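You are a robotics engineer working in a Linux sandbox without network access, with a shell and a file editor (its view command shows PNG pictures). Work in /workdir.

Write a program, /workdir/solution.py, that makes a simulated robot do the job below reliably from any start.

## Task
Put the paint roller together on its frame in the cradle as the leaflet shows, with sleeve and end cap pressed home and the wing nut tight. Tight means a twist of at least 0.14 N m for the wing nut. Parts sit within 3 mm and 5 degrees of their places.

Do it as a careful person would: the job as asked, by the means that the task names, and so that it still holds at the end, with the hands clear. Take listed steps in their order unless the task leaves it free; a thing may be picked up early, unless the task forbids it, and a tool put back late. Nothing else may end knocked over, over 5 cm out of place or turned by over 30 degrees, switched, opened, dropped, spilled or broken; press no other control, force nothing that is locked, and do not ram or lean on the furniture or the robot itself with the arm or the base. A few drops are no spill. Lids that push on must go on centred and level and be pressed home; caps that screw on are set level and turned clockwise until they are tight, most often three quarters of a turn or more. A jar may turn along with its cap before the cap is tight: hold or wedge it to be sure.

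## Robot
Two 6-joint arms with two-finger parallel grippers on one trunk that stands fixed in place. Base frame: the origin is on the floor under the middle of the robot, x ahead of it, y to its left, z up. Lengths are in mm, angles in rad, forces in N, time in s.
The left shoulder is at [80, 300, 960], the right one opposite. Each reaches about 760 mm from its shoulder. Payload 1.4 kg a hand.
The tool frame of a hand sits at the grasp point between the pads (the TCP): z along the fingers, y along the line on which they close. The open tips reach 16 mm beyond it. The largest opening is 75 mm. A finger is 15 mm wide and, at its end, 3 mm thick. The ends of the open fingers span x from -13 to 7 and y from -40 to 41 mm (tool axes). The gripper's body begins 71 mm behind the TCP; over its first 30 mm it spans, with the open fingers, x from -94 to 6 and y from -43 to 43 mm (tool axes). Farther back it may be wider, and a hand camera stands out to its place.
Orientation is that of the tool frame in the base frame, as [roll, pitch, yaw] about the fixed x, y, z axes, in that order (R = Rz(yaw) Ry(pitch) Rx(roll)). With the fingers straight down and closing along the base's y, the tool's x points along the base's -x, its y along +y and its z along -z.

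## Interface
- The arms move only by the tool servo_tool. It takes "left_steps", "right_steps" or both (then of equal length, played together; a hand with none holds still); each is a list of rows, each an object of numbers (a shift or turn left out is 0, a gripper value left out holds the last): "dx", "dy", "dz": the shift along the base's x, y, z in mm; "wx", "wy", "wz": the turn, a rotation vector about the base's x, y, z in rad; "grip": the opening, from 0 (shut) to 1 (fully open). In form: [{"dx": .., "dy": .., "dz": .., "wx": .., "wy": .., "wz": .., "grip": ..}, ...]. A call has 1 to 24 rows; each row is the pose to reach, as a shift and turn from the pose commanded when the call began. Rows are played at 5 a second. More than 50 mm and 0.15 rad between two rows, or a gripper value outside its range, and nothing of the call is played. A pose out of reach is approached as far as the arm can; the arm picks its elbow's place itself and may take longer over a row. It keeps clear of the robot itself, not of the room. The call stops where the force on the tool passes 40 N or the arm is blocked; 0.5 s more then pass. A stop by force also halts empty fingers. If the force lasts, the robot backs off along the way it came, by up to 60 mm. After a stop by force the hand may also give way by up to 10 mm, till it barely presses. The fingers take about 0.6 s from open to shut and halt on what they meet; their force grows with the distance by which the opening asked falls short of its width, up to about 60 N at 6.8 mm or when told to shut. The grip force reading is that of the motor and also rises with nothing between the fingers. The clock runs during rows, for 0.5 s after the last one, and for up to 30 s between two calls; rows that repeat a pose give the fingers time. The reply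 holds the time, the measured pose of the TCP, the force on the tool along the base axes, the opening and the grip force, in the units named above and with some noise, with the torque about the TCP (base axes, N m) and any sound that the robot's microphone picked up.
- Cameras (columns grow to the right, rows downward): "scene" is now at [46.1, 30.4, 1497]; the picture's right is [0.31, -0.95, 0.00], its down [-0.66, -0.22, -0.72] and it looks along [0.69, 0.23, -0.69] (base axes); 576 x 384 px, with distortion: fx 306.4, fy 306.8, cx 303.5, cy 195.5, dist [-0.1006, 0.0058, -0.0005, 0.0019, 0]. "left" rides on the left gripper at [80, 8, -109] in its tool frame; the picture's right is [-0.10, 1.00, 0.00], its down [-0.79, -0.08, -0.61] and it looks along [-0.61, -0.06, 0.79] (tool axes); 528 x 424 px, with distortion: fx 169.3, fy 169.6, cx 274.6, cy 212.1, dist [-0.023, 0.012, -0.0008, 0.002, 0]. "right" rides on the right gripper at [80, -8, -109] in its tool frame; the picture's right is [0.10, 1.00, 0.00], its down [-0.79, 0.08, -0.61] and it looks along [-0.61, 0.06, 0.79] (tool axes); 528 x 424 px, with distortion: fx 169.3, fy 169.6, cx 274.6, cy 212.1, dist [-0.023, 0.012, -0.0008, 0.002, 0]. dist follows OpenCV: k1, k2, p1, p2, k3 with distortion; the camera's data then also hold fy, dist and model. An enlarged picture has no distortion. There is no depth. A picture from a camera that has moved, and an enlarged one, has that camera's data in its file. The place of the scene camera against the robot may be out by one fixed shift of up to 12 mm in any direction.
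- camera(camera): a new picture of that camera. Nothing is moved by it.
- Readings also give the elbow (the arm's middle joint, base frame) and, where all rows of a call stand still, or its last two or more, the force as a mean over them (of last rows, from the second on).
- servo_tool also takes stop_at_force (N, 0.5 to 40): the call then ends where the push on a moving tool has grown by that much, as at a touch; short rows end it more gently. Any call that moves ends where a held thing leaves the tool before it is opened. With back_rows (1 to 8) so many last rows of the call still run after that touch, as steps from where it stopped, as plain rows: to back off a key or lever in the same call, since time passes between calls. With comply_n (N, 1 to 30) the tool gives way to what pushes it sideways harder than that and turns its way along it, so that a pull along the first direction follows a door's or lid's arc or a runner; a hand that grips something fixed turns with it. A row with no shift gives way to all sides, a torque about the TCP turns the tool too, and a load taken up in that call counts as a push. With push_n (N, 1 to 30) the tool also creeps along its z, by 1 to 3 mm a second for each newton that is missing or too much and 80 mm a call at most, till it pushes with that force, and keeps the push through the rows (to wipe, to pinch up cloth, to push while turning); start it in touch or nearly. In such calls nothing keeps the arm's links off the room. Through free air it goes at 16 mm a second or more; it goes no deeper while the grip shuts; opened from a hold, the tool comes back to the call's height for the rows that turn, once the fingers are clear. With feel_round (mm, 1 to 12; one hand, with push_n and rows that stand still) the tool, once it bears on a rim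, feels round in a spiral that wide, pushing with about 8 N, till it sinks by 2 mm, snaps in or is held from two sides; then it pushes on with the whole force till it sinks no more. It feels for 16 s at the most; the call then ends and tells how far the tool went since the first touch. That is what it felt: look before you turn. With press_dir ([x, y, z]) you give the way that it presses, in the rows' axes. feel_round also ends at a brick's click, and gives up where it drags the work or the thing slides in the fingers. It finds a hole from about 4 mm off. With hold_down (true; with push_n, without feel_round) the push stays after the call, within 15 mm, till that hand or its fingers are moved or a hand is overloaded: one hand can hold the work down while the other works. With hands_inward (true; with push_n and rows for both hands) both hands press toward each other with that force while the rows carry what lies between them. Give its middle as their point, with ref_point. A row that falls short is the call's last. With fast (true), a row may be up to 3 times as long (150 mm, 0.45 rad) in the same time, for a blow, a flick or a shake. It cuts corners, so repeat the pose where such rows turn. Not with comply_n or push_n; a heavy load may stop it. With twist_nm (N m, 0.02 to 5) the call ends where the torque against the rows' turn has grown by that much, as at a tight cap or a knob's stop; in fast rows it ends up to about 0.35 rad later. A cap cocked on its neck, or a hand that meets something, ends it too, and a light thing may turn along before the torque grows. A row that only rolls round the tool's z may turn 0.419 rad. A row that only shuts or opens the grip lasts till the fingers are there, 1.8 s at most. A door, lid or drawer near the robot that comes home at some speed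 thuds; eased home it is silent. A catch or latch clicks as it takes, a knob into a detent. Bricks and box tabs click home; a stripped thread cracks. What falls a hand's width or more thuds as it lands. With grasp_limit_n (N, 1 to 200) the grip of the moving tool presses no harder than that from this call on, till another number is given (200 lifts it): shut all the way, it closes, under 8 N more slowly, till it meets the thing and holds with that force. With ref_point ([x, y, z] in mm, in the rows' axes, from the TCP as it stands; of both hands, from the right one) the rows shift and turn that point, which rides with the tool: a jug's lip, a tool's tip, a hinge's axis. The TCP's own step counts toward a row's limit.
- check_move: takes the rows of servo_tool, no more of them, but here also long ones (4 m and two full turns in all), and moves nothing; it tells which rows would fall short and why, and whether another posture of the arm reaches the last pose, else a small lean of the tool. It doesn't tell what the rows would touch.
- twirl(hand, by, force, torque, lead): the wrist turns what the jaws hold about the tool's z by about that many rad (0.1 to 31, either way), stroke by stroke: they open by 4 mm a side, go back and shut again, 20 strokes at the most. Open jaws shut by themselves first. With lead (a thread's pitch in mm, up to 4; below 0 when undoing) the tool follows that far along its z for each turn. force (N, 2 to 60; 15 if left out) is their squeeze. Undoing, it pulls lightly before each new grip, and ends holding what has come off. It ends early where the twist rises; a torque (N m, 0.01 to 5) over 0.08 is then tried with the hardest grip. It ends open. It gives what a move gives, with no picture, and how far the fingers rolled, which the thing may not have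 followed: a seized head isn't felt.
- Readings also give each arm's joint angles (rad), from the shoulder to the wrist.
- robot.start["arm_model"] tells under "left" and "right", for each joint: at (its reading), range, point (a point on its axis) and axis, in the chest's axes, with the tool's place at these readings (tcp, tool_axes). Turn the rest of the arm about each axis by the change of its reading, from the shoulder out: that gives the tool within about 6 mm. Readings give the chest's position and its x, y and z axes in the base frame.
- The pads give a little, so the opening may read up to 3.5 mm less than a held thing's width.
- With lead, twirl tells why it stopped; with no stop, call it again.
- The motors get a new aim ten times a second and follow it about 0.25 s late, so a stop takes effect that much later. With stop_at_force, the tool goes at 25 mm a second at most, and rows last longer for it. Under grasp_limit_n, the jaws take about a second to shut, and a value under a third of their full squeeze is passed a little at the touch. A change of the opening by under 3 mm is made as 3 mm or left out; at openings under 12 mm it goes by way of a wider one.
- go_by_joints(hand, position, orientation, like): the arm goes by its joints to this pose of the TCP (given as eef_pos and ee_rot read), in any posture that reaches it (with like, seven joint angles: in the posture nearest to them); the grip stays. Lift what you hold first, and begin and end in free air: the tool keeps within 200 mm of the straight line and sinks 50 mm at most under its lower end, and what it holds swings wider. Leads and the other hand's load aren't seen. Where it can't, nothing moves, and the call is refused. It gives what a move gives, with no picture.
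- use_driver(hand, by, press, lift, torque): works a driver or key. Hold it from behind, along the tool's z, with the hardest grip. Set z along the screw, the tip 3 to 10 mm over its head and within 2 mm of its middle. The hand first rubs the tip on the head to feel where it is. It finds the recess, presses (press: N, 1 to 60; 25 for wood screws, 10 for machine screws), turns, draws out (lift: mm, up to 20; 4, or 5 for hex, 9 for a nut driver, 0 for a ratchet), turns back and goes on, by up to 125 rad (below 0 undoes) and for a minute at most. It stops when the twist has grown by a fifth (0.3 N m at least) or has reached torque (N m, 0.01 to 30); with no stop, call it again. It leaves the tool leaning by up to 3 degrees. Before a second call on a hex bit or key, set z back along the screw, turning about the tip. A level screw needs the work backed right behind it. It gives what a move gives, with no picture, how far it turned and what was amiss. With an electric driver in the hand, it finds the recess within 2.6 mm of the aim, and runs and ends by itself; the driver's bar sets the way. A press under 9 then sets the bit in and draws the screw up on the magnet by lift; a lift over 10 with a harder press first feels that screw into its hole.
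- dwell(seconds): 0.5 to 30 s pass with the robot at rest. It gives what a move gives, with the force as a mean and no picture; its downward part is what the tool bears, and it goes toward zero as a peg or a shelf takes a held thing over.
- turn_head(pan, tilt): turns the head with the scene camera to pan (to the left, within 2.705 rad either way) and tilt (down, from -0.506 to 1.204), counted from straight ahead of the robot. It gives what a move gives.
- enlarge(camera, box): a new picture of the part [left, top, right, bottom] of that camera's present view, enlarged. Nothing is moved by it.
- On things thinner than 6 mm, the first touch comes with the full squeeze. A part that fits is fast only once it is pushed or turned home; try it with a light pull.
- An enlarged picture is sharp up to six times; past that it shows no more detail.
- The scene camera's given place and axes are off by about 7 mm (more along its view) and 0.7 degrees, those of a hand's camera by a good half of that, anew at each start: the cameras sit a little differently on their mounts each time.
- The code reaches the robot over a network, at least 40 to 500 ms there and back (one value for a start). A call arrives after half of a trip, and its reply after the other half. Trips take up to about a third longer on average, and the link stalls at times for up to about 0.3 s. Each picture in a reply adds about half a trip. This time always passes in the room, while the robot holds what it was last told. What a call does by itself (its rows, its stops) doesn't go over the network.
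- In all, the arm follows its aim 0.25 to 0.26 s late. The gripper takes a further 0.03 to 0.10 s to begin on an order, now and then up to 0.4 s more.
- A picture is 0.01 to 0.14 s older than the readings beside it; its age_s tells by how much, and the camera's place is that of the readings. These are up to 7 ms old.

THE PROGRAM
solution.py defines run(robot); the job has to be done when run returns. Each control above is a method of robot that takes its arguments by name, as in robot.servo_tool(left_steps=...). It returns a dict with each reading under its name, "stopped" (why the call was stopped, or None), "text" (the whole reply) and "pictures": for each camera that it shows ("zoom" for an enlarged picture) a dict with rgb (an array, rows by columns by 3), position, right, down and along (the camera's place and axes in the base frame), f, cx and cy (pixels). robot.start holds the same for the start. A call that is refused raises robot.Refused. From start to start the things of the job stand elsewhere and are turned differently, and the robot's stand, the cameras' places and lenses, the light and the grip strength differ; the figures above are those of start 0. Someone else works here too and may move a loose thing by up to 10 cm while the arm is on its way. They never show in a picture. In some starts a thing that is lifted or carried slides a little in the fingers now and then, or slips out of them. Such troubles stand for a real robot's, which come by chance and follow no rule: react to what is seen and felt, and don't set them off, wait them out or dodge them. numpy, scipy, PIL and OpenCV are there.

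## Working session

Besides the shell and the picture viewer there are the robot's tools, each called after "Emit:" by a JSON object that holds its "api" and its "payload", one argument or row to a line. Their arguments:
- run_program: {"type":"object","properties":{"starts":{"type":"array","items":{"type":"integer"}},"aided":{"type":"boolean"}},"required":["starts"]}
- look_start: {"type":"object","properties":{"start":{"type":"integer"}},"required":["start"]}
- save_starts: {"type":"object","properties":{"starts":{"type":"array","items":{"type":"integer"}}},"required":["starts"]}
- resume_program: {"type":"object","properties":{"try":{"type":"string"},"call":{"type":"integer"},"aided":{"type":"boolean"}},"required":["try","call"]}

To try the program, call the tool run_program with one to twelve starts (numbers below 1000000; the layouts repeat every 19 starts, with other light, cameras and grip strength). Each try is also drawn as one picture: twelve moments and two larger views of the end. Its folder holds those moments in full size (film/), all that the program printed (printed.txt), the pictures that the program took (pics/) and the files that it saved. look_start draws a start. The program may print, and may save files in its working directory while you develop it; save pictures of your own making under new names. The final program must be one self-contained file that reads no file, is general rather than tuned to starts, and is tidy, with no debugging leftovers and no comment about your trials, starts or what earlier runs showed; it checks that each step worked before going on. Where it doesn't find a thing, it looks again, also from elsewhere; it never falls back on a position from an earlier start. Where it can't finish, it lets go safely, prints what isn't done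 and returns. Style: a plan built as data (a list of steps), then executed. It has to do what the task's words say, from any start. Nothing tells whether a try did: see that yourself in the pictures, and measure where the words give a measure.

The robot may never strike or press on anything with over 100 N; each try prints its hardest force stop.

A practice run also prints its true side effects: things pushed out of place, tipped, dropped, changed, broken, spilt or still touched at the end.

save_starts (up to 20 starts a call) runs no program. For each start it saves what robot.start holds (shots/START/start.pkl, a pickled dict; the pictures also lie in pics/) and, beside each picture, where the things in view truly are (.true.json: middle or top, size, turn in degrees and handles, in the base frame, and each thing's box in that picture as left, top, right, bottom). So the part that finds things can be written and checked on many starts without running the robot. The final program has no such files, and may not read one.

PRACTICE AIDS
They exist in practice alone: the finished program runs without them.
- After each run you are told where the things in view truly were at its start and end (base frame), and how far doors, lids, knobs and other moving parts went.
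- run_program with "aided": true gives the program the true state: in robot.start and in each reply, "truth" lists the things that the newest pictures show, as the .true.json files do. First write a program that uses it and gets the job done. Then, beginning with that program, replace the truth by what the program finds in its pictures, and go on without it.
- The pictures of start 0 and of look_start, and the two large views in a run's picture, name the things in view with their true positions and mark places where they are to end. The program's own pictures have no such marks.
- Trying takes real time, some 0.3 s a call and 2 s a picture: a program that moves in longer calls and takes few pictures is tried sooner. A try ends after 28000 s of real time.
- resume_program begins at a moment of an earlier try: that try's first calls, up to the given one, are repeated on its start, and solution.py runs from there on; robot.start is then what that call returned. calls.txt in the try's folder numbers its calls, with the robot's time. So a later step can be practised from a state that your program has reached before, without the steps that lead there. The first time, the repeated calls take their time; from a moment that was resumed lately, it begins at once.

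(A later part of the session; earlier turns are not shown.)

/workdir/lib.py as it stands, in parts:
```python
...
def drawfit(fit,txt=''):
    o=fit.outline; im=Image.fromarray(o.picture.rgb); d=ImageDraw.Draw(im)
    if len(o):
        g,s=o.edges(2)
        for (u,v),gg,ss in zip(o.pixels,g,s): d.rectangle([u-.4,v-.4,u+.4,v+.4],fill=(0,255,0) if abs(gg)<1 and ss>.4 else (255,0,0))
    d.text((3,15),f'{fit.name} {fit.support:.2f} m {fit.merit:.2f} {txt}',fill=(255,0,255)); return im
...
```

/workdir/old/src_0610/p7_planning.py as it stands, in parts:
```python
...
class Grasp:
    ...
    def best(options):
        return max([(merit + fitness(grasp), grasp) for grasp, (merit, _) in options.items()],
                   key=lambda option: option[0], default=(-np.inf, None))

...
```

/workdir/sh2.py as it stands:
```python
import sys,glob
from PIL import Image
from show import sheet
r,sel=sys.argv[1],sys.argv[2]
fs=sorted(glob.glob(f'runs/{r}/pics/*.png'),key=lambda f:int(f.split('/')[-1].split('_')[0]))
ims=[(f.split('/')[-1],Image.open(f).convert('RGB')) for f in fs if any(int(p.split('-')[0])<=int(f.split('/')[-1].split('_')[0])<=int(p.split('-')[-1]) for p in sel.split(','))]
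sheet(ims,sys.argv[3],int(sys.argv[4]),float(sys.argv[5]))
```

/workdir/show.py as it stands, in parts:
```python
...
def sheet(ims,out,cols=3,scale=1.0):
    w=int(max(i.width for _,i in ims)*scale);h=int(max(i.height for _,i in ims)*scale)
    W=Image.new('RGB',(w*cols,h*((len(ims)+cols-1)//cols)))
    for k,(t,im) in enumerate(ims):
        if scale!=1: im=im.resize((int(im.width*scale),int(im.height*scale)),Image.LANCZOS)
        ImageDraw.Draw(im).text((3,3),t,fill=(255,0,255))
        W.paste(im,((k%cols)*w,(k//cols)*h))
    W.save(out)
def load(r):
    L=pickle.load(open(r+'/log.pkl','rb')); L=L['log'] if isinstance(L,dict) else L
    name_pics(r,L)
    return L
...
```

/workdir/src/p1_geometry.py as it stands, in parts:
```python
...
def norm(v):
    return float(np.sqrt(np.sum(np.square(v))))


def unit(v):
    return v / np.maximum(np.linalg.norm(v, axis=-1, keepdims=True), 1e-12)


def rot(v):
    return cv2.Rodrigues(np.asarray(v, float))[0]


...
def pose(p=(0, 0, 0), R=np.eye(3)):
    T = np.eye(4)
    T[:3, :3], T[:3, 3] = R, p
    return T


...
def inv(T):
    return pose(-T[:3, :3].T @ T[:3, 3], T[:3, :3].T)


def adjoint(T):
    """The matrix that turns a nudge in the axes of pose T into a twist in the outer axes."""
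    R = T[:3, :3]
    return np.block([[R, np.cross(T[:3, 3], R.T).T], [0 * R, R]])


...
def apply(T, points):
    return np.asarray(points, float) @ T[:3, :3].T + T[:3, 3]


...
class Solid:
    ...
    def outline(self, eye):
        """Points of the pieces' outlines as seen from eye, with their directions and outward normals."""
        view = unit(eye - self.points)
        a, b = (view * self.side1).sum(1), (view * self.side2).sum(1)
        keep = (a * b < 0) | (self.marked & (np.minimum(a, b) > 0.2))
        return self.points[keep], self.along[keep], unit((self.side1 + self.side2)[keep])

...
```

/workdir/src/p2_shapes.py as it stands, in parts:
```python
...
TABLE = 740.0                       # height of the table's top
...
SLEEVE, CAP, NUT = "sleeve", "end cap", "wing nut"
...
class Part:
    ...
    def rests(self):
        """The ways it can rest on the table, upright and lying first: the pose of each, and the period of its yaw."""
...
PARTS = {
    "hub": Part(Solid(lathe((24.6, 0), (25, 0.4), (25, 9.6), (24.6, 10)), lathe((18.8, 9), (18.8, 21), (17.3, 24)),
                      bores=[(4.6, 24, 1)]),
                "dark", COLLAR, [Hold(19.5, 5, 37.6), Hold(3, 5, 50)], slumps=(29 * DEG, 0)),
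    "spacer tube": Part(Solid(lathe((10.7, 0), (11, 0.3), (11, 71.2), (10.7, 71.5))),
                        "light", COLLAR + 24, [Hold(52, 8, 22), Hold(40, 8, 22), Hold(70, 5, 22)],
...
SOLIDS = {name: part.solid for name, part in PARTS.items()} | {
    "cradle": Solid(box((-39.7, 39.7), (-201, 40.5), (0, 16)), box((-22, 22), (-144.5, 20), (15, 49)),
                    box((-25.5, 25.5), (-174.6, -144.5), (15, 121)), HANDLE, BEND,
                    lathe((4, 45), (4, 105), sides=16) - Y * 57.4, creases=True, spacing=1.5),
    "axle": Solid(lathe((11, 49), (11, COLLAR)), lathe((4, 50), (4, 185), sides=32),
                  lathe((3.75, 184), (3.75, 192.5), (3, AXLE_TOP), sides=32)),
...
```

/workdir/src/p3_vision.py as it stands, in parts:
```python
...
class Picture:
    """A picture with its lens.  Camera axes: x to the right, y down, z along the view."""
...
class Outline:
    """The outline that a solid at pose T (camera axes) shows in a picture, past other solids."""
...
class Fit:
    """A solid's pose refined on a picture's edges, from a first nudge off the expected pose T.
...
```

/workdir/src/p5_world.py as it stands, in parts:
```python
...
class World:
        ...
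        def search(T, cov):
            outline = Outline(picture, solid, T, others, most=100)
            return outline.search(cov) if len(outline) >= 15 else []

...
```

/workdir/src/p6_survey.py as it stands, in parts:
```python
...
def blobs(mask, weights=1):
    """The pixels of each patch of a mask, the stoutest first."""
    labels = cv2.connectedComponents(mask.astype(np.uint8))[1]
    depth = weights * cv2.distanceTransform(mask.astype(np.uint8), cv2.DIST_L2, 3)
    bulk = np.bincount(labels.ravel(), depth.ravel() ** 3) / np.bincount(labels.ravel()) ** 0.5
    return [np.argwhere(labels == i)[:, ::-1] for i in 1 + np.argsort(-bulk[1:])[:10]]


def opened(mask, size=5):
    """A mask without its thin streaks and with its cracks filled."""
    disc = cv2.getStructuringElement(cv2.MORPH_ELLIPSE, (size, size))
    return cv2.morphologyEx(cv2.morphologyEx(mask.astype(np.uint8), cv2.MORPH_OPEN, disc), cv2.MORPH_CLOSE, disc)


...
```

```bash
cd /workdir && cat dev.py | head -90; python3 - <<'E'
import pickle,glob,collections
c=collections.Counter()
for r in sorted(glob.glob('runs/04[789]_*')+glob.glob('runs/05[13]_*')):
    try: D=pickle.load(open(r+'/log.pkl','rb'))
    except Exception as e: continue
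    for e in D['log']:
        h=str(e.get('heard') or '')
        if 'snap' in h or 'snap' in str(e.get('text','')): c[(e['name'],e['tag'].split()[0] if e['tag'] else '', ' '.join(e['tag'].split()[:3]), bool(e['args'].get('fast')))]+=1
for k,v in c.most_common(): print(v,k)
E
```

```text
import pickle, time, traceback, sys
np.set_printoptions(precision=2, suppress=True, linewidth=170)
NOTES=[]
def note(*a):
    NOTES.append(f'[{len(REC.log)+REC.base} t{REC.clock:.0f}] '+' '.join(f'{x:.2f}' if isinstance(x,float) else str(x) for x in a))
class Recorder:
    def __init__(s, robot): s.r=robot; s.start=robot.start; s.Refused=robot.Refused; s.log=[]; s.tag=''; s.clock=0; s.truth={}; s.base=0; s.states={}
    def __getattr__(s, name):
        f=getattr(s.r,name)
        def call(**k):
            try: r=f(**k)
            except s.Refused as e: note('REFUSED',name,e); raise
            s.clock=r.get('clock',s.clock)
            for t in r.get('truth',[]) or []: s.truth[t['name']]=t
            e=dict(r,name=name,args=k,tag=s.tag,n=len(s.log)+1+s.base,fits=[],pictures=r.get('pictures',{}) if name in('camera','enlarge') else {})
            if name=='servo_tool': e['aim']={h:a.aim for h,a in W.arms.items()}
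            s.log.append(e); e['pictures']={c:dict(p) for c,p in e['pictures'].items()}
            for old in [x for x in s.log if x['pictures']][-16:-14]:
                if old['n']>12:
                    for p in old['pictures'].values(): p['rgb']=None
            if r.get('stopped'): note('STOP',r['stopped'])
            if r.get('heard'): note('HEARD',r['heard'])
            return r
        return call
def _pack(x): return (x.hand,tuple(vars(x.hold).values()),x.tilt,'G') if isinstance(x,Grasp) else x
def _unpack(x): return Grasp(x[0],Hold(*x[1]),x[2]) if isinstance(x,tuple) and x[-1:]==('G',) else x
def state(w):
    return dict(grasps={k:_pack(g) for k,g in w.grasps.items()},cov=w.cov.astype(np.float64),values=dict(w.values),parents=dict(w.parents),mounts=w.mounts,table=w.table,extra={k:v for k,v in vars(w).items() if k not in('cov','values','parents','mounts','table','robot','arms','lenses','blocks','grasps','tried')},
      arms={h:{k:(v.copy() if hasattr(v,'copy') else v) for k,v in vars(a).items() if k not in('robot','both')} for h,a in w.arms.items()},lenses={c:dict(size=l.size,f=l.f,c=l.c,dist=l.dist) for c,l in w.lenses.items()})
def restore(robot,s):
    w=World.__new__(World); w.robot=robot; w.blocks={n:slice(6*i,6*i+6) for i,n in enumerate(World.NAMES)}; w.arms={}; w.lenses={}
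    for k in('cov','values','parents','mounts','table'): setattr(w,k,s[k])
    vars(w).update(dict(dict(tops={},doubts=[],blanks=[],likeness={n:p.likeness for n,p in PARTS.items()}),**s['extra']),tried=[]); w.grasps={k:_unpack(g) for k,g in s.get('grasps',{}).items()}
    if len(w.cov)<6*len(World.NAMES): w.cov=np.pad(w.cov,(0,6*len(World.NAMES)-len(w.cov)))
    for h,d in s['arms'].items(): a=w.arms[h]=Arm.__new__(Arm); vars(a).update(dict(dict(astray=False,heard='',kicks=np.full((2,6),1.5),sign=np.array([-1,1,1,1,-1,-1.]) if h=='left' else np.ones(6),zero=np.array([0,0,-.2403,.24,1.5708*(1 if h=='left' else -1),0])),**d),robot=robot,both=w.arms)
    for c,d in s['lenses'].items(): l=w.lenses[c]=Picture.__new__(Picture); vars(l).update(d)
    return w
_init=World.__init__
def _i(s,r):
    global W; W=s; _init(s,r)
World.__init__=_i
_match=World.match
def _m(s,pic,name,g):
    f=_match(s,pic,name,g)
    if f is not None and len(f.outline)>=15 and f.merit>-9:
        gg,ss=f.outline.edges(2); e=[e for e in REC.log if any(p['rgb'] is pic.rgb for p in e['pictures'].values())]
        if e: e[-1]['fits'].append(dict(name=name,support=f.support,merit=f.merit,px=f.outline.pixels.astype(np.float32),good=(np.abs(gg)<1)&(ss>.4),nudge=f.nudge,T=f.outline.T))
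    return f
World.match=_m
_see=World.see
def _s(s,pic,name,*a,**k):
    r=_see(s,pic,name,*a,**k)
    if r is False and (name=='stack' or s.parents.get(name)!='axle' and name!='axle'): note('  unseen',name,pic.camera)
    return r
World.see=_s
def _short(x):
    if isinstance(x,Grasp): return f'{x.hand[0]}/{x.hold.station}{"" if x.hold.plain else "*"}/{x.tilt/DEG:.0f}'
    if isinstance(x,(tuple,list)): return '('+','.join(map(_short,x))+')'
    if isinstance(x,np.ndarray): return 'T'+str(x[:3,3].round()) if x.shape==(4,4) else str(x.round(2))
    return f'{x:.2f}' if isinstance(x,float) else str(x)
def _trace(n,keep):
    f=globals()[n]
    @functools.wraps(f)
    def g(w,*a,**k):
        old=REC.tag
        if keep: REC.tag=n+' '+' '.join(x for x in a[:1] if isinstance(x,str)); REC.states[len(REC.log)+REC.base,n]=pickle.dumps((state(w),[_pack(x) for x in a])); note('>',n,_short(a))
        try: r=f(w,*a,**k)
        except Exception as e:
            if not hasattr(e,'said'): e.said=1; note('TROUBLE',e if isinstance(e,Trouble) else traceback.format_exc())
            raise
        finally: REC.tag=old
        if n=='look_at_work': T=w.between('axle',a[1])[0]; note('   at',T[:3,3],'lean',T[:2,2]/DEG,'w',w.arms[a[0][0]].width if a[0][0] in HANDS else '')
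        elif n=='stroke': e=[e for e in REC.log if e['name']=='servo_tool'][-2]; note(f'   stroke {a[2]/DEG:.0f}>{a[3]/DEG:.0f} F{a[4]} tz {r[0]} swept {r[1]/DEG:.0f} turned {r[2]/DEG:.0f} h {r[3]:.1f} w',e[a[0]+'_width'],'yaw',round(yaw_of(w.values[NUT])/DEG%180),'true',REC.truth.get('wing nut',{}).get('yaw'))
        elif n=='measure' and (REC.tag.startswith('tighten') or not REC.tag) and r is not None: pass
        elif n=='try_cap': note('   PROUD',r,w.values[CAP][:3,3],w.values[CAP][:2,2]/DEG,'truth tilt',REC.truth.get('roller sleeve',{}).get('tilt'))
        elif n=='pick': note('   held',offset(inv(a[1].tool),w.values[a[0]])*[1,1,1,57,57,57],'w',w.arms[a[1].hand].width)
        elif r is not None and n!='survey': note('   ',n,'=',_short(r))
        return r
    globals()[n]=g; return f,g
_map=dict([_trace(n,True) for n in 'get_ready calibrate mount survey pick set_down thread leave press make_room find_top stand try_cap search nudge_down move_aside put_back tighten inspect recover'.split() if n in globals()]+[_trace(n,False) for n in 'choose measure look_at_work stroke swivel ease'.split() if n in globals()])
PLAN=[(_map.get(s[0],s[0]),*s[1:]) for s in PLAN]
_run=run
def run(robot):
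    global REC,W
    REC=Recorder(robot); t0=time.time()
    try:
        if 'SAVED' in globals():
            import base64,zlib
            S=pickle.loads(zlib.decompress(base64.b64decode(SAVED))); key=min(S,key=lambda k:norm(S[k][0]-np.r_[robot.start['left_eef_pos'],robot.start['right_eef_pos']]))
            st,args=pickle.loads(S[key][1]); W=restore(REC,st); REC.base=key[1]
58 ('servo_tool', 'press', 'press sleeve', True)
48 ('servo_tool', 'press', 'press end cap', True)
8 ('servo_tool', 'press', 'press end cap', False)
```

```bash
cd /workdir && python3 sh2.py 054_start144 '328-379' v/m1.png 6 0.55; sed -n '290,340p' runs/054_start144/calls.txt | awk '{printf "%s:%s:%s ",$1,$2,substr($4,1,3)}'
```

```text
290:535.8:ser 291:536.1:enl 292:536.9:enl 293:540.7:ser 294:542.8:ser 295:543.1:enl 296:543.8:enl 297:544.5:enl 298:547.0:ser 299:547.3:enl 300:548.1:enl 301:549.9:ser 302:551.3:ser 303:552.8:ser 304:554.2:ser 305:555.6:ser 306:555.9:enl 307:556.6:enl 308:558.5:ser 309:559.9:ser 310:561.3:ser 311:561.6:enl 312:562.3:enl 313:564.1:ser 314:564.4:enl 315:565.1:enl 316:567.5:ser 317:569.6:ser 318:569.9:enl 319:570.6:enl 320:573.4:ser 321:575.4:ser 322:575.7:enl 323:576.4:enl 324:579.0:ser 325:581.0:ser 326:581.4:enl 327:582.1:enl 328:585.1:ser 329:586.9:ser 330:587.2:enl 331:588.0:enl 332:589.6:go_ 333:592.2:ser 334:594.4:ser 335:594.7:enl 336:595.6:enl 337:596.3:enl 338:597.7:go_ 339:602.4:ser 340:607.0:ser 
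```

View /workdir/v/m1.png

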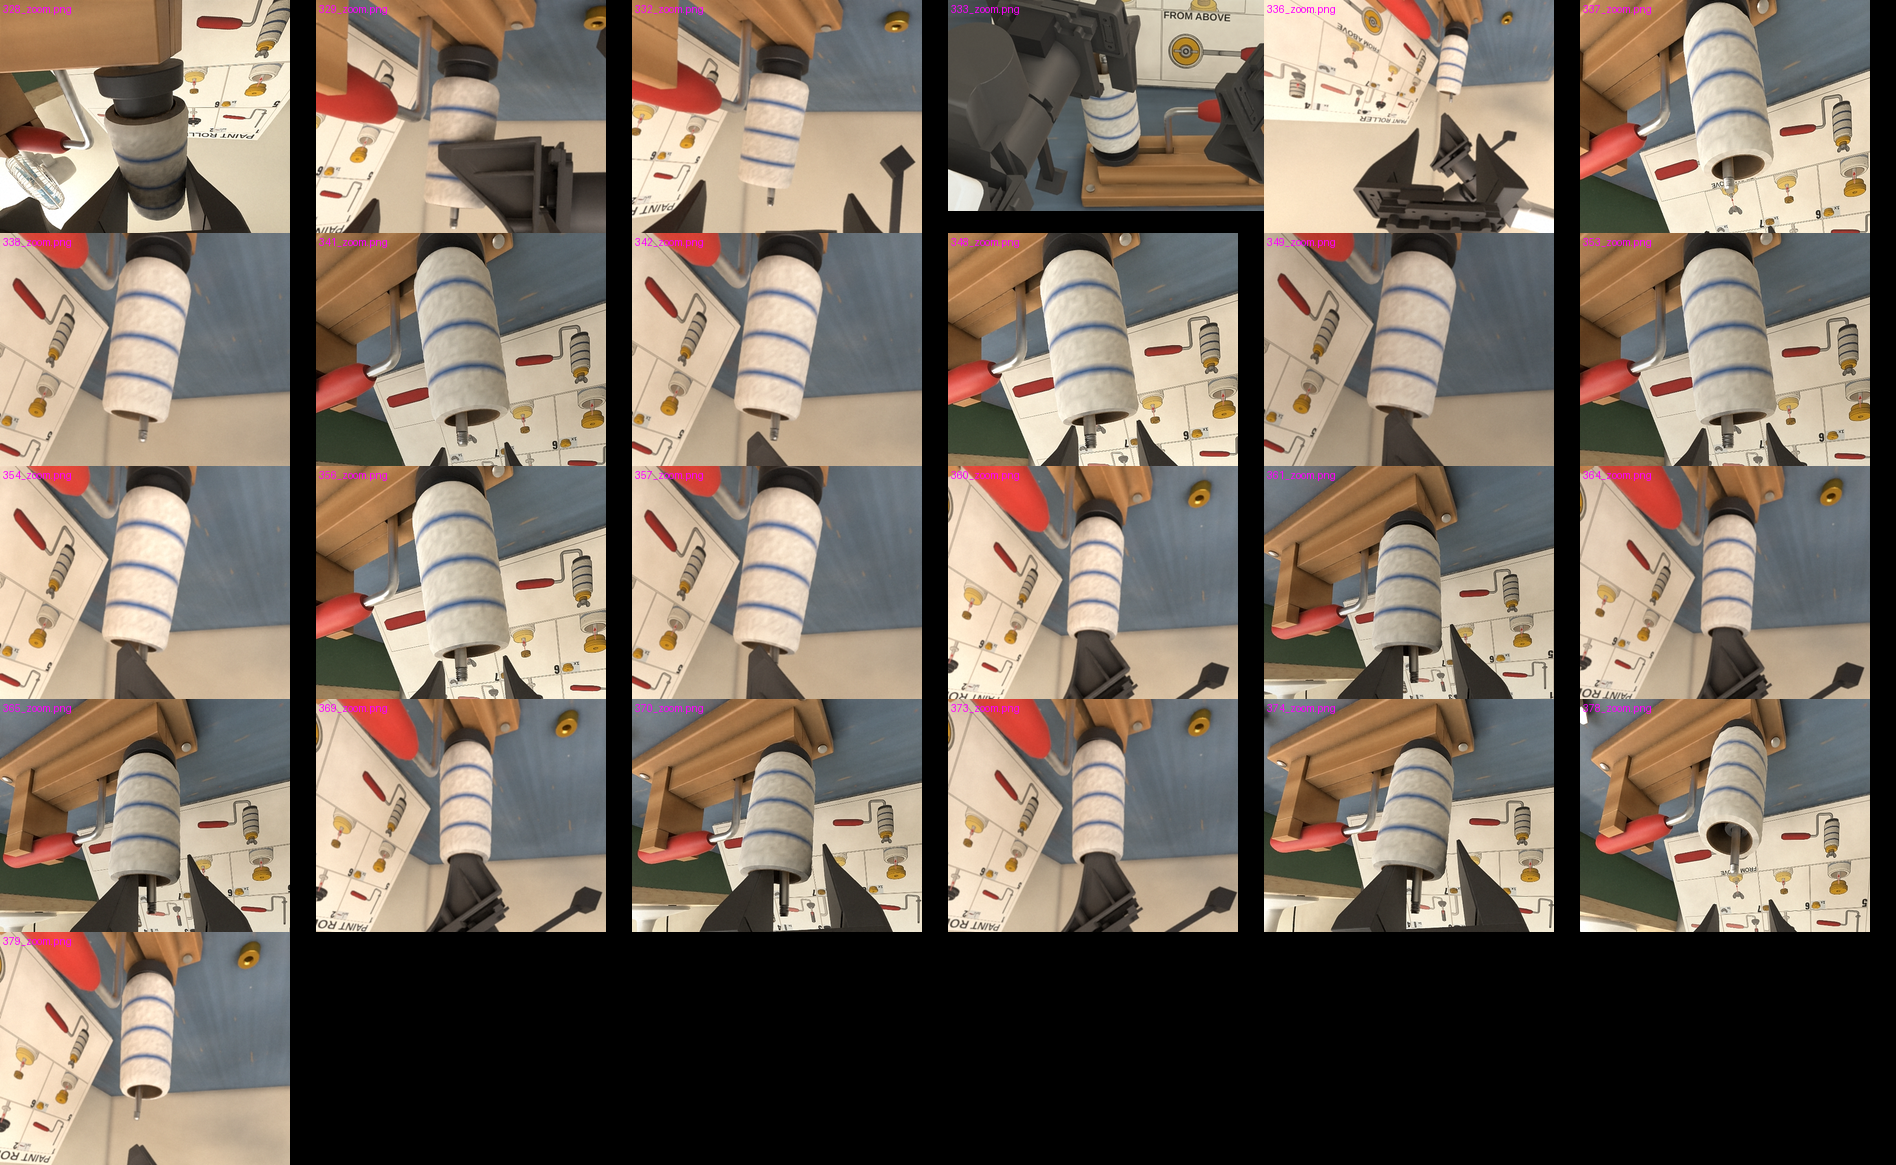

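```bash
cd /workdir && python3 - <<'E'
import pickle,glob,collections
c=collections.Counter()
for r in sorted(glob.glob('runs/04[789]_*')+glob.glob('runs/05[13]_*')):
    try: D=pickle.load(open(r+'/log.pkl','rb'))
    except Exception as e: continue
    for part in ('press sleeve','press end cap'):
        es=[e for e in D['log'] if e['tag'].startswith(part) and e['name']=='servo_tool']
        if es: c[part,''.join(('P' if e['args'].get('fast') else '')+('s' if 'snap' in str(e.get('heard')) else '') for e in es)]+=1
for k,v in sorted(c.items()): print(v,k)
E
ls runs/054_start149/pics | grep png | awk -F_ '{printf "%s ",$1}' | cut -c700-1500; awk '$4=="enlarge"||$4=="camera"{n++} END{print n}' runs/054_start149/calls.txt; python3 sh2.py 054_start149 '520-680' v/m2.png 10 0.34
```

```text
4 ('press end cap', 'PPs')
44 ('press end cap', 'Ps')
8 ('press end cap', 'sP')
7 ('press sleeve', 'PPs')
51 ('press sleeve', 'Ps')
 504 505 506 508 509 514 515 518 519 521 522 526 527 530 532 536 540 544 547 550 551 561 562 566 568 569 571 574 576 577 580 581 582 583 584 585 586 587 588 589 590 591 593 594 595 596 597 601 602 603 604 605 608 609 610 611 612 616 617 618 619 624 625 626 627 628 631 632 637 639 640 642 643 644 645 646 647 648 649 650 651 652 653 655 656 657 658 659 663 664 665 666 667 670 671 672 673 674 678 679 680 681 686 687 691 694 700 702 706 711 712 713 715 716 722 723 725 726 729 730 733 740 746 752 759 765 771 776 782 788 794 799 805 810 817 823 829 834 840 852 866 877 891 903 914 920 923 924 925 926 
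322
```

View /workdir/v/m2.png

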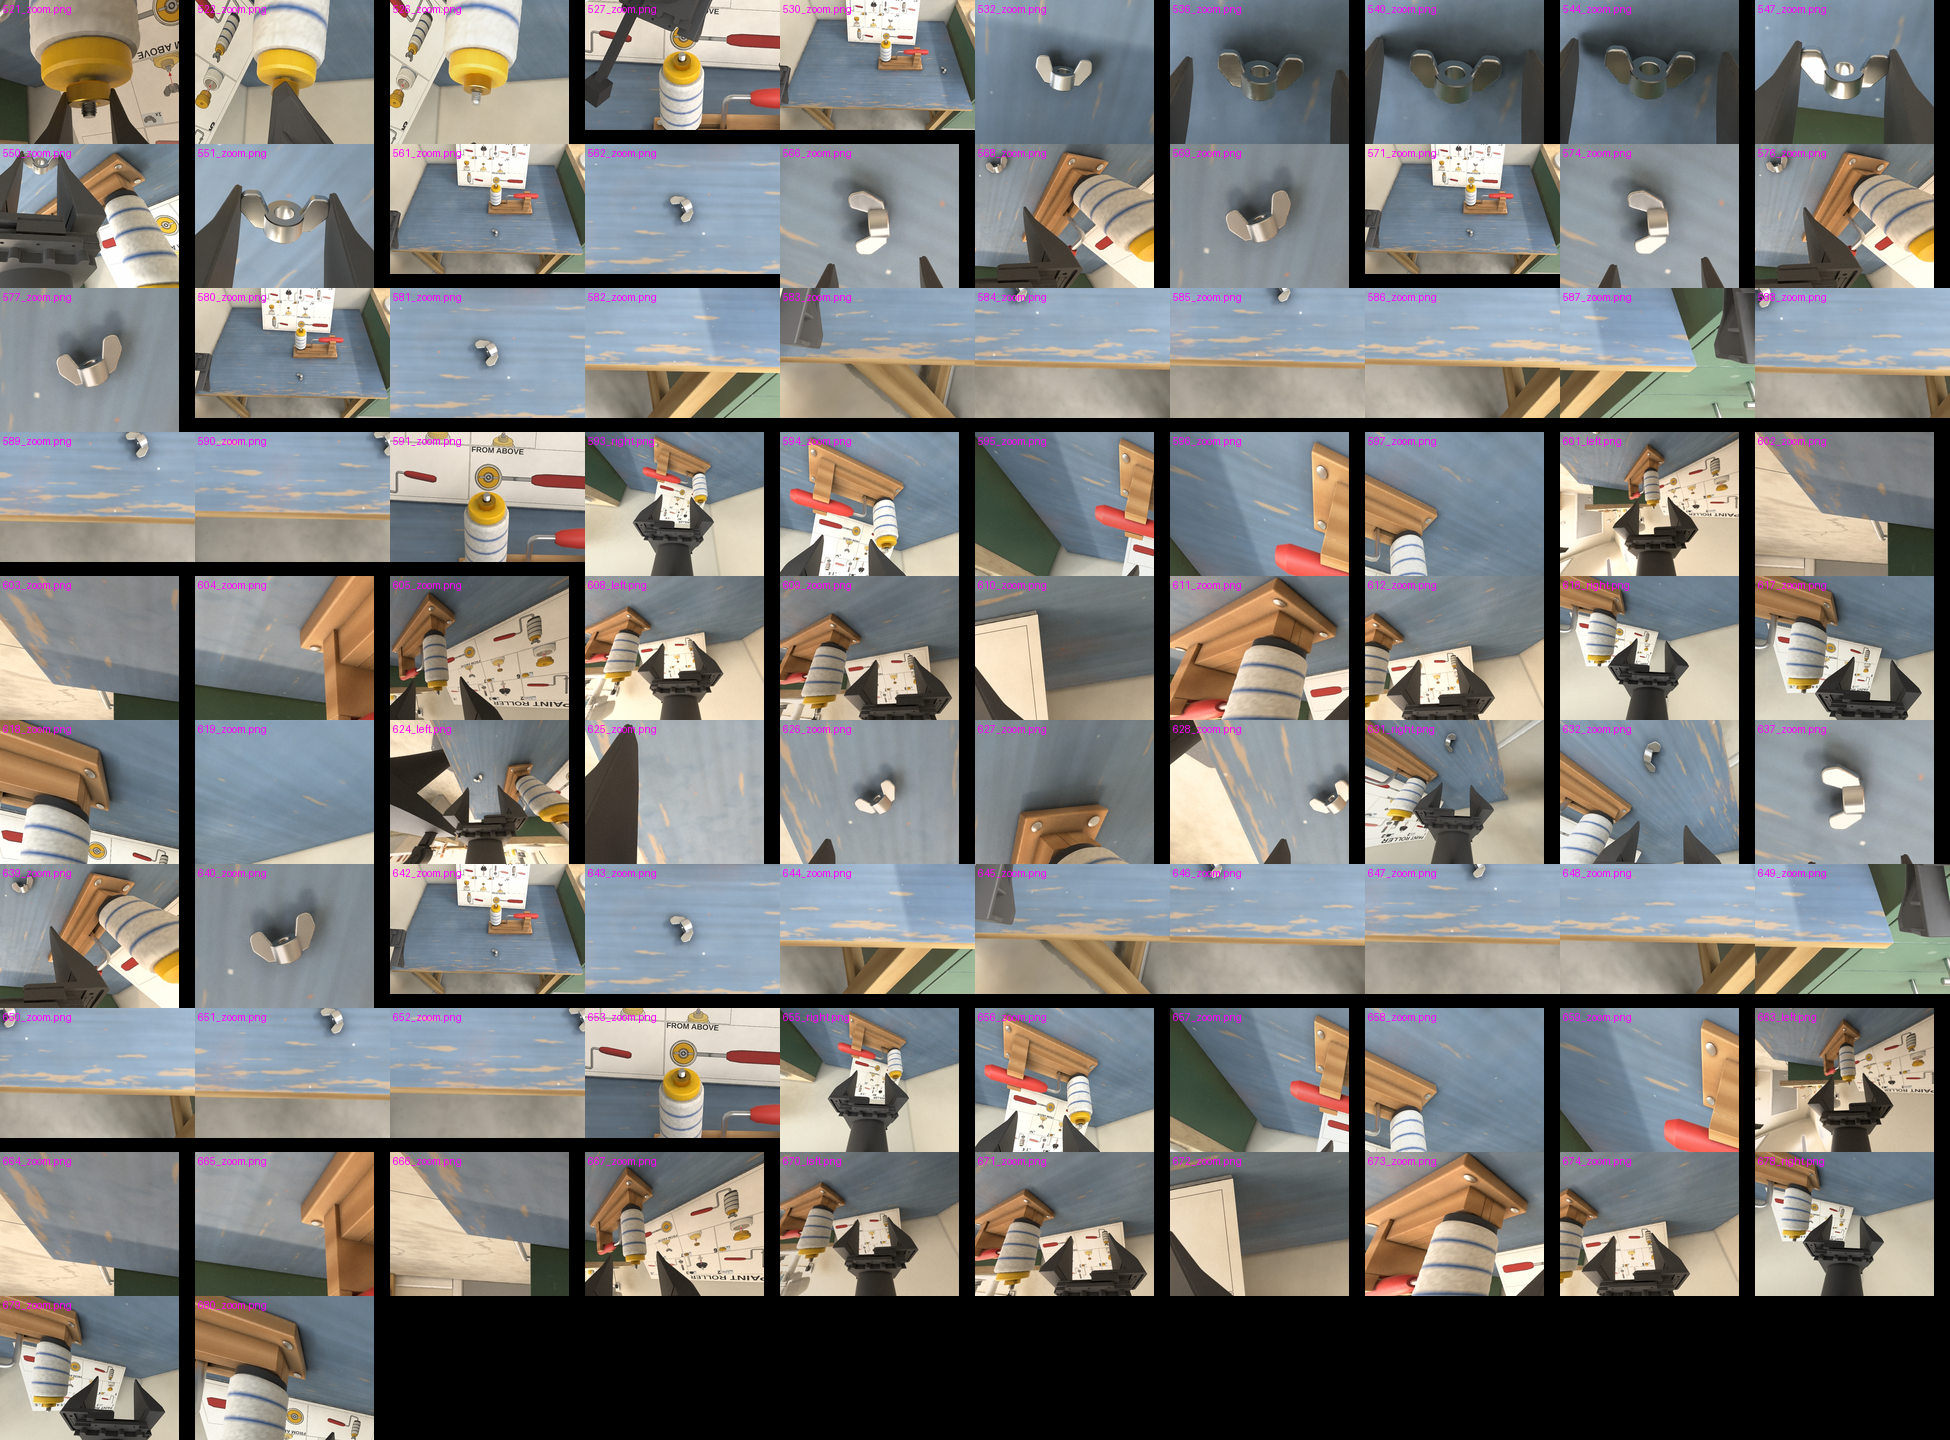

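```bash
cd /workdir && cat runs/054_start149/pics/566_zoom.json | head -c 700; echo; cat > t56.py <<'E'
from lib import *
def pic(r,n,cam):
    d=json.load(open(f'runs/{r}/pics/{n:03d}_zoom.json')); d=d.get('camera_data',d)
    return Picture(cam,dict(d,rgb=np.array(Image.open(f'runs/{r}/pics/{n:03d}_zoom.png').convert('RGB'))))
ims=[]
for n,cam in ((562,'scene'),(566,'left'),(569,'left'),(626,'left'),(637,'left')):
    P=pic('054_start149',n,cam); C=P.reported; S=SOLIDS[NUT]; part=PARTS[NUT]
    g=np.abs(P.smooth-np.median(P.smooth,axis=(0,1))).sum(2); m=blobs(opened((P.smooth[...,0]>0.9*P.smooth[...,2])&(g>60),7))[0].mean(0)
    ray=C[:3,:3]@np.r_[(m-P.c)/P.f,1]; out=[]; best=None
    for k,(T,per) in enumerate(part.rests()):
        mid=apply(T,Z*part.height/2); spot=C[:3,3]+ray*(TABLE+mid[2]-C[2,3])/ray[2]-mid; tr=[]
        for yaw in np.arange(0,per,np.pi/8):
            W=pose(spot,rot(Z*yaw))@T; A=adjoint(pose(Z*part.height/2,W[:3,:3].T))*[6,6,8,0.07,0.07,0.15]; cov=A@A.T; Tc=inv(C)@W
            tr+=[(s,f,Tc,cov) for s,f in Outline(P,S,Tc,[],most=100).search(cov)]
        f=max([Fit(P,S,Tc,cov,[],f) for s,f,Tc,cov in sorted(tr,key=lambda t:-t[0])[:4]],key=lambda f:f.merit); f.name=NUT
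        out.append(f'{k}:{f.merit:.2f} up{(C@f.outline.T)[2,:3].round(2)}'); best=f if best is None or f.merit>best.merit else best
    print(n,*out,sep='\n   '); ims.append((str(n),drawfit(best)))
print([T[2,:3].round(2) for T,_ in part.rests()])
sheet(ims,'v/m1.png',3,1)
E
time python3 t56.py
```

```text
{"position": [474.7, 27.8, 932.9], "right": [0.4409, -0.895, 0.0685], "down": [-0.7274, -0.3115, 0.6114], "along": [-0.5259, -0.3194, -0.7883], "f": 1010.5, "cx": 292.4, "cy": 446.4, "age_s": 0.032}
562
   0:0.14 up[0.01 0.   1.  ]
   1:0.25 up[-1.   -0.03  0.  ]
   2:-inf up[-0.93 -0.01 -0.38]
   3:0.31 up[ 0.   -0.02 -1.  ]
   4:0.57 up[-0.91 -0.41  0.01]
   5:0.47 up[-0.93  0.36  0.  ]
566
   0:0.31 up[-0. -0.  1.]
   1:0.53 up[-1.    0.04  0.01]
   2:0.36 up[-0.87  0.   -0.5 ]
   3:0.27 up[ 0.   -0.02 -1.  ]
   4:0.49 up[-0.95 -0.31  0.02]
   5:0.57 up[-0.92  0.38  0.03]
569
   0:0.26 up[0.1  0.01 0.99]
   1:0.44 up[-1.   -0.02 -0.01]
   2:0.43 up[-0.81 -0.01 -0.59]
   3:0.25 up[ 0.05  0.09 -0.99]
   4:0.48 up[-0.99 -0.16 -0.02]
   5:0.53 up[-0.98  0.19  0.  ]
626
   0:0.26 up[-0.03  0.04  1.  ]
   1:0.20 up[-1.    0.07 -0.03]
   2:0.19 up[-0.85  0.02 -0.52]
   3:0.20 up[-0.02  0.02 -1.  ]
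   4:0.19 up[-0.95 -0.3   0.02]
   5:0.28 up[-0.94  0.34  0.01]
637
   0:0.27 up[-0.05 -0.09  1.  ]
   1:0.65 up[-1.    0.   -0.04]
   2:0.30 up[-0.84  0.02 -0.54]
   3:0.28 up[ 0.05 -0.01 -1.  ]
   4:0.51 up[-0.99 -0.16 -0.05]
   5:0.42 up[-0.95  0.31  0.02]
[array([0., 0., 1.]), array([-1.,  0.,  0.]), array([-0.82,  0.  , -0.57]), array([-0.,  0., -1.]), array([-0.93, -0.36,  0.  ]), array([-0.93,  0.36,  0.  ])]
real	0m25.379s
user	0m47.783s
sys	0m0.525s
```

View /workdir/v/m1.png

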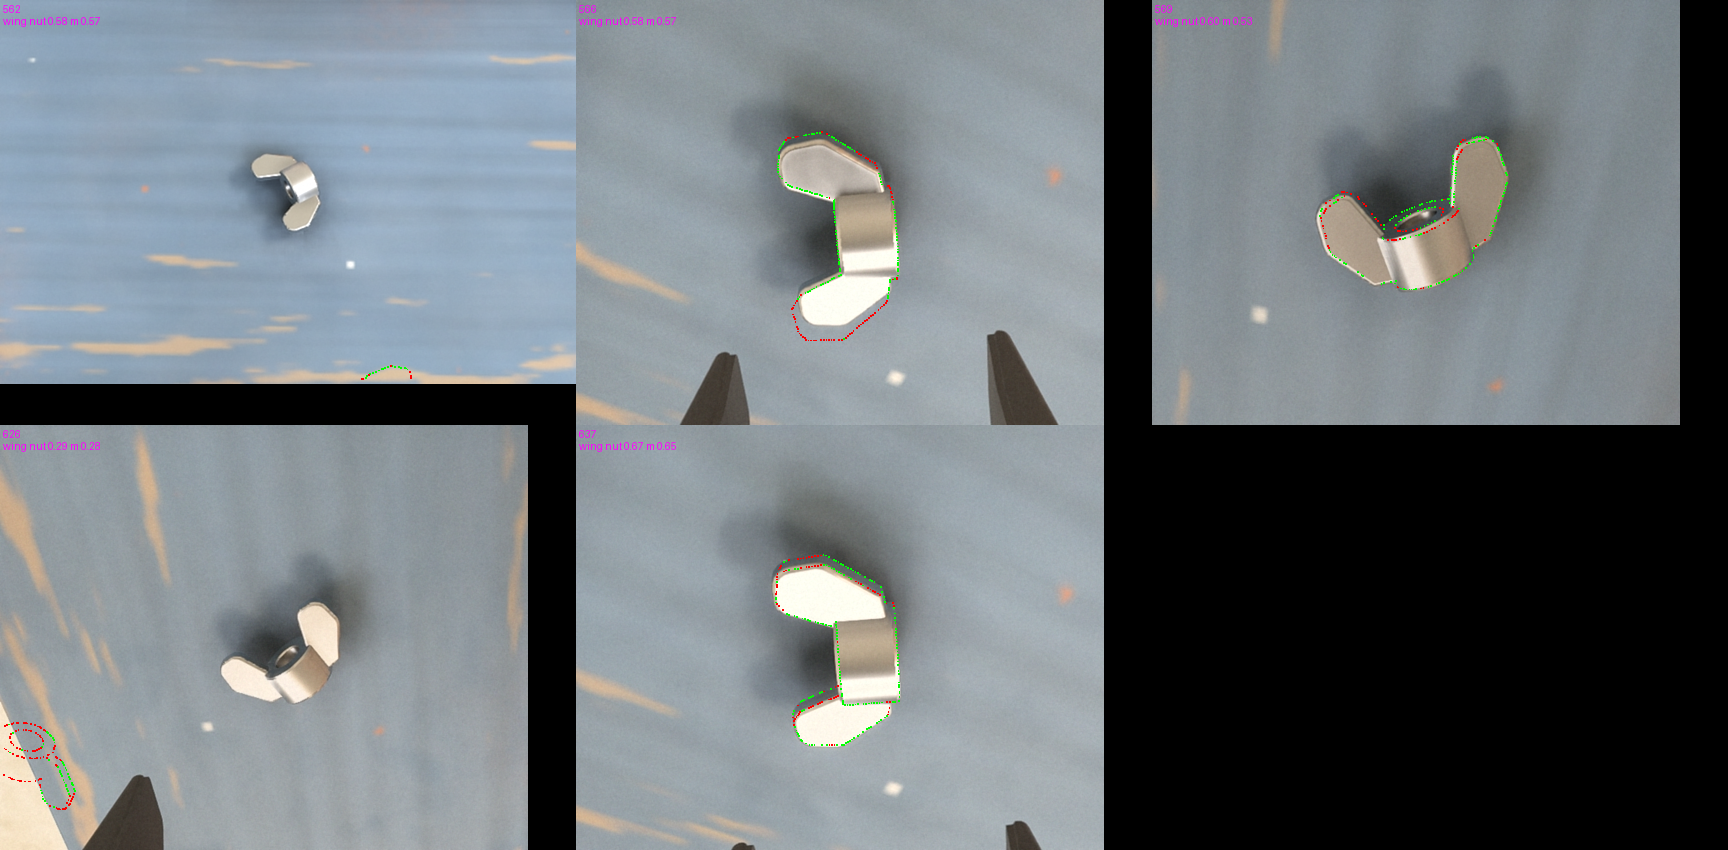

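```bash
cd /workdir && cat > t57.py <<'E'
from lib import *
from multiprocessing import Pool
def pic(r,n,cam):
    d=json.load(open(f'runs/{r}/pics/{n:03d}_zoom.json'))
    return Picture(cam,dict(d,rgb=np.array(Image.open(f'runs/{r}/pics/{n:03d}_zoom.png').convert('RGB'))))
def one(a):
    n,cam,m=a; P=pic('054_start149',n,cam); C=P.reported; S=SOLIDS[NUT]; part=PARTS[NUT]
    ray=C[:3,:3]@np.r_[(np.array(m)-P.c)/P.f,1]; fs=[]
    for k in (1,2,4,5):
        T,per=part.rests()[k]; mid=apply(T,Z*part.height/2); spot=C[:3,3]+ray*(TABLE+mid[2]-C[2,3])/ray[2]-mid; tr=[]
        for yaw in np.arange(0,per,np.pi/6):
            W=pose(spot,rot(Z*yaw))@T; A=adjoint(pose(Z*part.height/2,W[:3,:3].T))*[3,3,1,0.15,0.15,0.18]; r=np.r_[W[:3,:3].T@unit(ray)*20,0,0,0]; cov=A@A.T+np.outer(r,r); Tc=inv(C)@W
            tr+=[(s,f,Tc,cov) for s,f in Outline(P,S,Tc,[],most=100).search(cov)]
        fs+=[Fit(P,S,Tc,cov,[],f) for s,f,Tc,cov in sorted(tr,key=lambda t:-t[0])[:4]]
    f=max(fs,key=lambda f:f.support); f.name=NUT; W=C@f.outline.T
    print(n,f'{f.support:.2f}',W[2,:3].round(2),apply(W,Z*10).round(1),round(apply(W,S.corners)[:,2].min(),1),flush=True); return str(n),drawfit(f)
sheet(Pool(2).map(one,[(562,'scene',(290,190)),(566,'left',(265,232)),(569,'left',(262,218)),(626,'left',(285,232)),(637,'left',(262,225)),(640,'left',(255,218))]),'v/m1.png',3,1)
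E
time OMP_NUM_THREADS=1 python3 t57.py
```

```text
562 0.63 [-1.    0.09 -0.02] [402.3  -1.6 743.1] 734.2
566 0.63 [-1.    0.02 -0.01] [398.1 -18.4 749. ] 740.1
569 0.72 [-1.    0.01 -0.06] [402.8 -21.9 750.1] 741.2
626 0.58 [-1.   -0.   -0.03] [402.1 -25.6 746.1] 737.2
637 0.58 [-1.    0.   -0.04] [398.8 -17.9 750.7] 741.8
640 0.61 [-0.99 -0.09 -0.06] [402.3 -23.7 749.5] 740.6
real	0m8.185s
user	0m14.029s
sys	0m0.381s
```

View /workdir/v/m1.png

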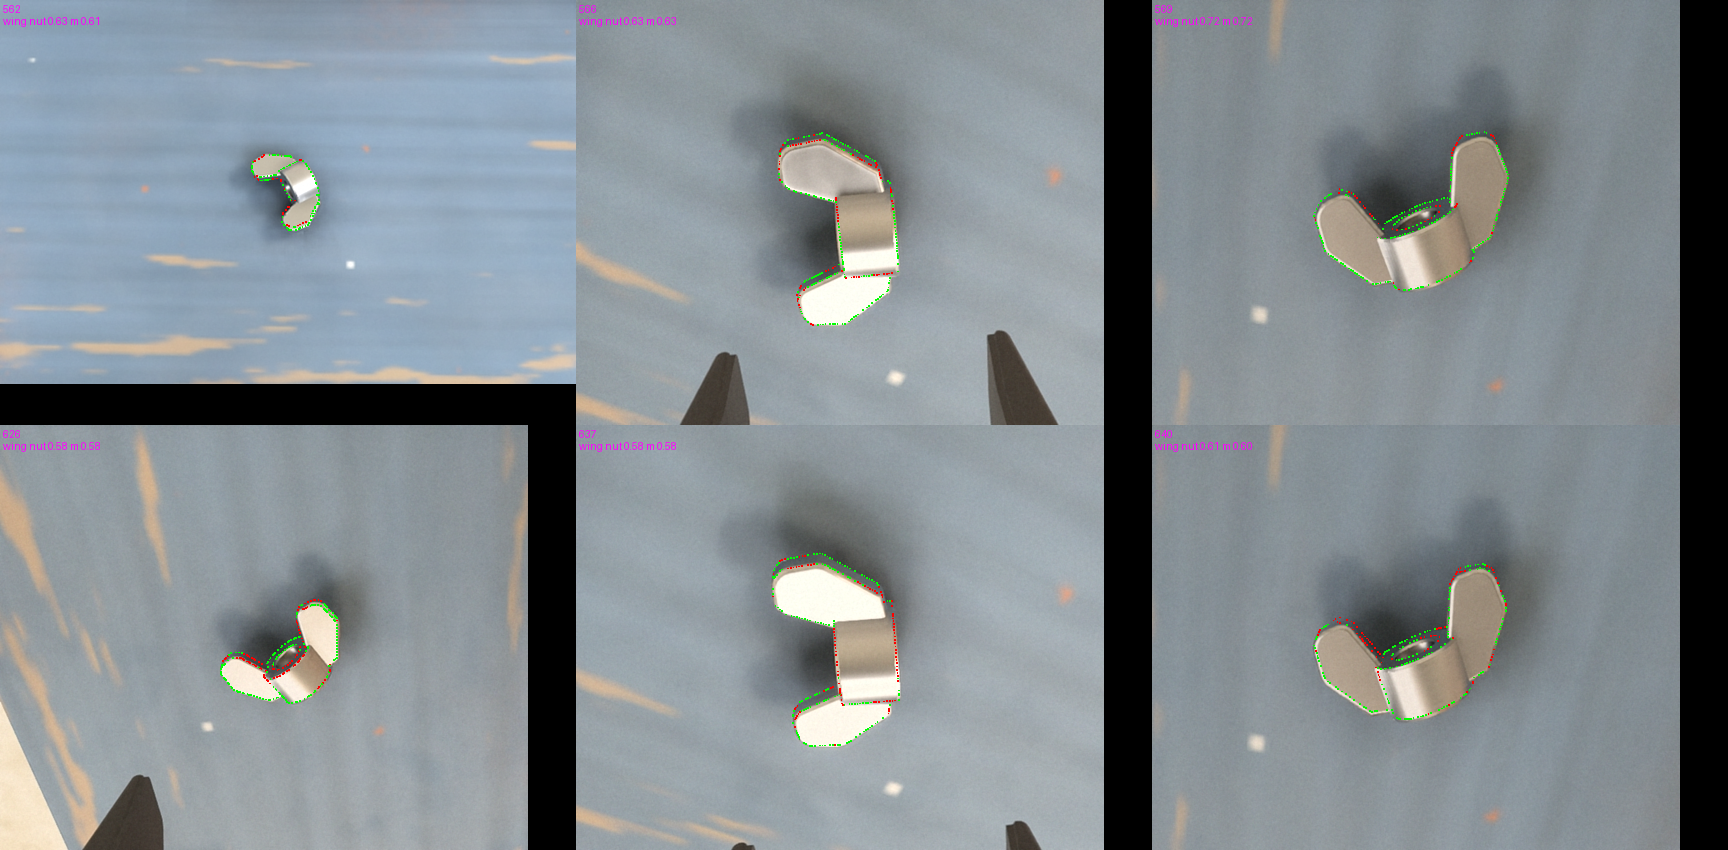

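```bash
cd /workdir && cat > t58.py <<'E'
from lib import *
import glob
good,bad,ident=[],[],[]
for r in sorted(glob.glob('runs/04[789]_*')+glob.glob('runs/05[13]_*')):
    try: D=pickle.load(open(r+'/log.pkl','rb'))
    except Exception: continue
    tr={}
    for e in D['log']:
        for t in e.get('truth',[]) or []: tr[t['name']]=t
        fs=[f for f in e['fits'] if f['name']==NUT]
        if fs and e['pictures'] and NUT in tr and e['tag'].startswith(('pick wing','survey')):
            p=list(e['pictures'].values())[0]; C=pose(p['position'],np.c_[p['right'],p['down'],p['along']])
            for k,f in enumerate(fs):
                W=C@f['T']; d=norm(apply(W,Z*10)-tr[NUT]['centre']); row=(round(float(f['merit']),2),k,r[5:8]+'_'+r.split('start')[1],e['n'],e['args']['camera'],round(W[2,1],2),round(d))
                if e['tag'].startswith('pick'): (good if d<35 else bad).append(row)
                elif d<35 and p['f']>900 and f['merit']>0.45: ident.append(row)
print(len(good),np.percentile([g[0] for g in good],[0,2,5,10,25,50])); print(sorted(good)[:16]); print('bad',sorted(bad)[::-1][:10])
print('ident',len(ident),[i for i in ident if abs(i[5])>0.2])
E
python3 t58.py
```

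```text
479 [0.08 0.52 0.56 0.6  0.66 0.71]
[(0.08, 0, '047_53', 576, 'left', np.float64(-0.03), 20), (0.12, 1, '047_53', 576, 'left', np.float64(-0.03), 27), (0.45, 0, '048_44', 449, 'left', np.float64(-0.0), 8), (0.47, 0, '048_44', 462, 'left', np.float64(0.0), 6), (0.49, 0, '051_82', 436, 'left', np.float64(0.01), 9), (0.5, 0, '048_52', 470, 'right', np.float64(0.06), 15), (0.5, 0, '053_108', 543, 'left', np.float64(0.03), 4), (0.51, 0, '048_44', 423, 'left', np.float64(0.0), 5), (0.51, 0, '053_148', 527, 'left', np.float64(-0.02), 24), (0.51, 1, '048_44', 449, 'left', np.float64(0.01), 5), (0.52, 0, '047_38', 483, 'left', np.float64(-0.29), 12), (0.53, 0, '048_42', 429, 'right', np.float64(0.01), 7), (0.53, 0, '048_44', 453, 'left', np.float64(0.0), 5), (0.53, 0, '049_67', 460, 'right', np.float64(0.01), 11), (0.53, 0, '049_73', 485, 'right', np.float64(0.04), 4), (0.53, 0, '051_78', 443, 'right', np.float64(-0.05), 22)]
bad [(0.17, 1, '051_85', 387, 'left', np.float64(-0.02), 109), (0.15, 0, '051_85', 387, 'left', np.float64(-0.03), 96), (0.14, 0, '048_44', 455, 'left', np.float64(0.0), 96), (0.13, 1, '048_44', 455, 'left', np.float64(0.0), 104), (0.11, 0, '047_22', 412, 'left', np.float64(-0.02), 72), (0.08, 1, '047_22', 412, 'left', np.float64(-0.02), 59)]
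ident 108 []
```

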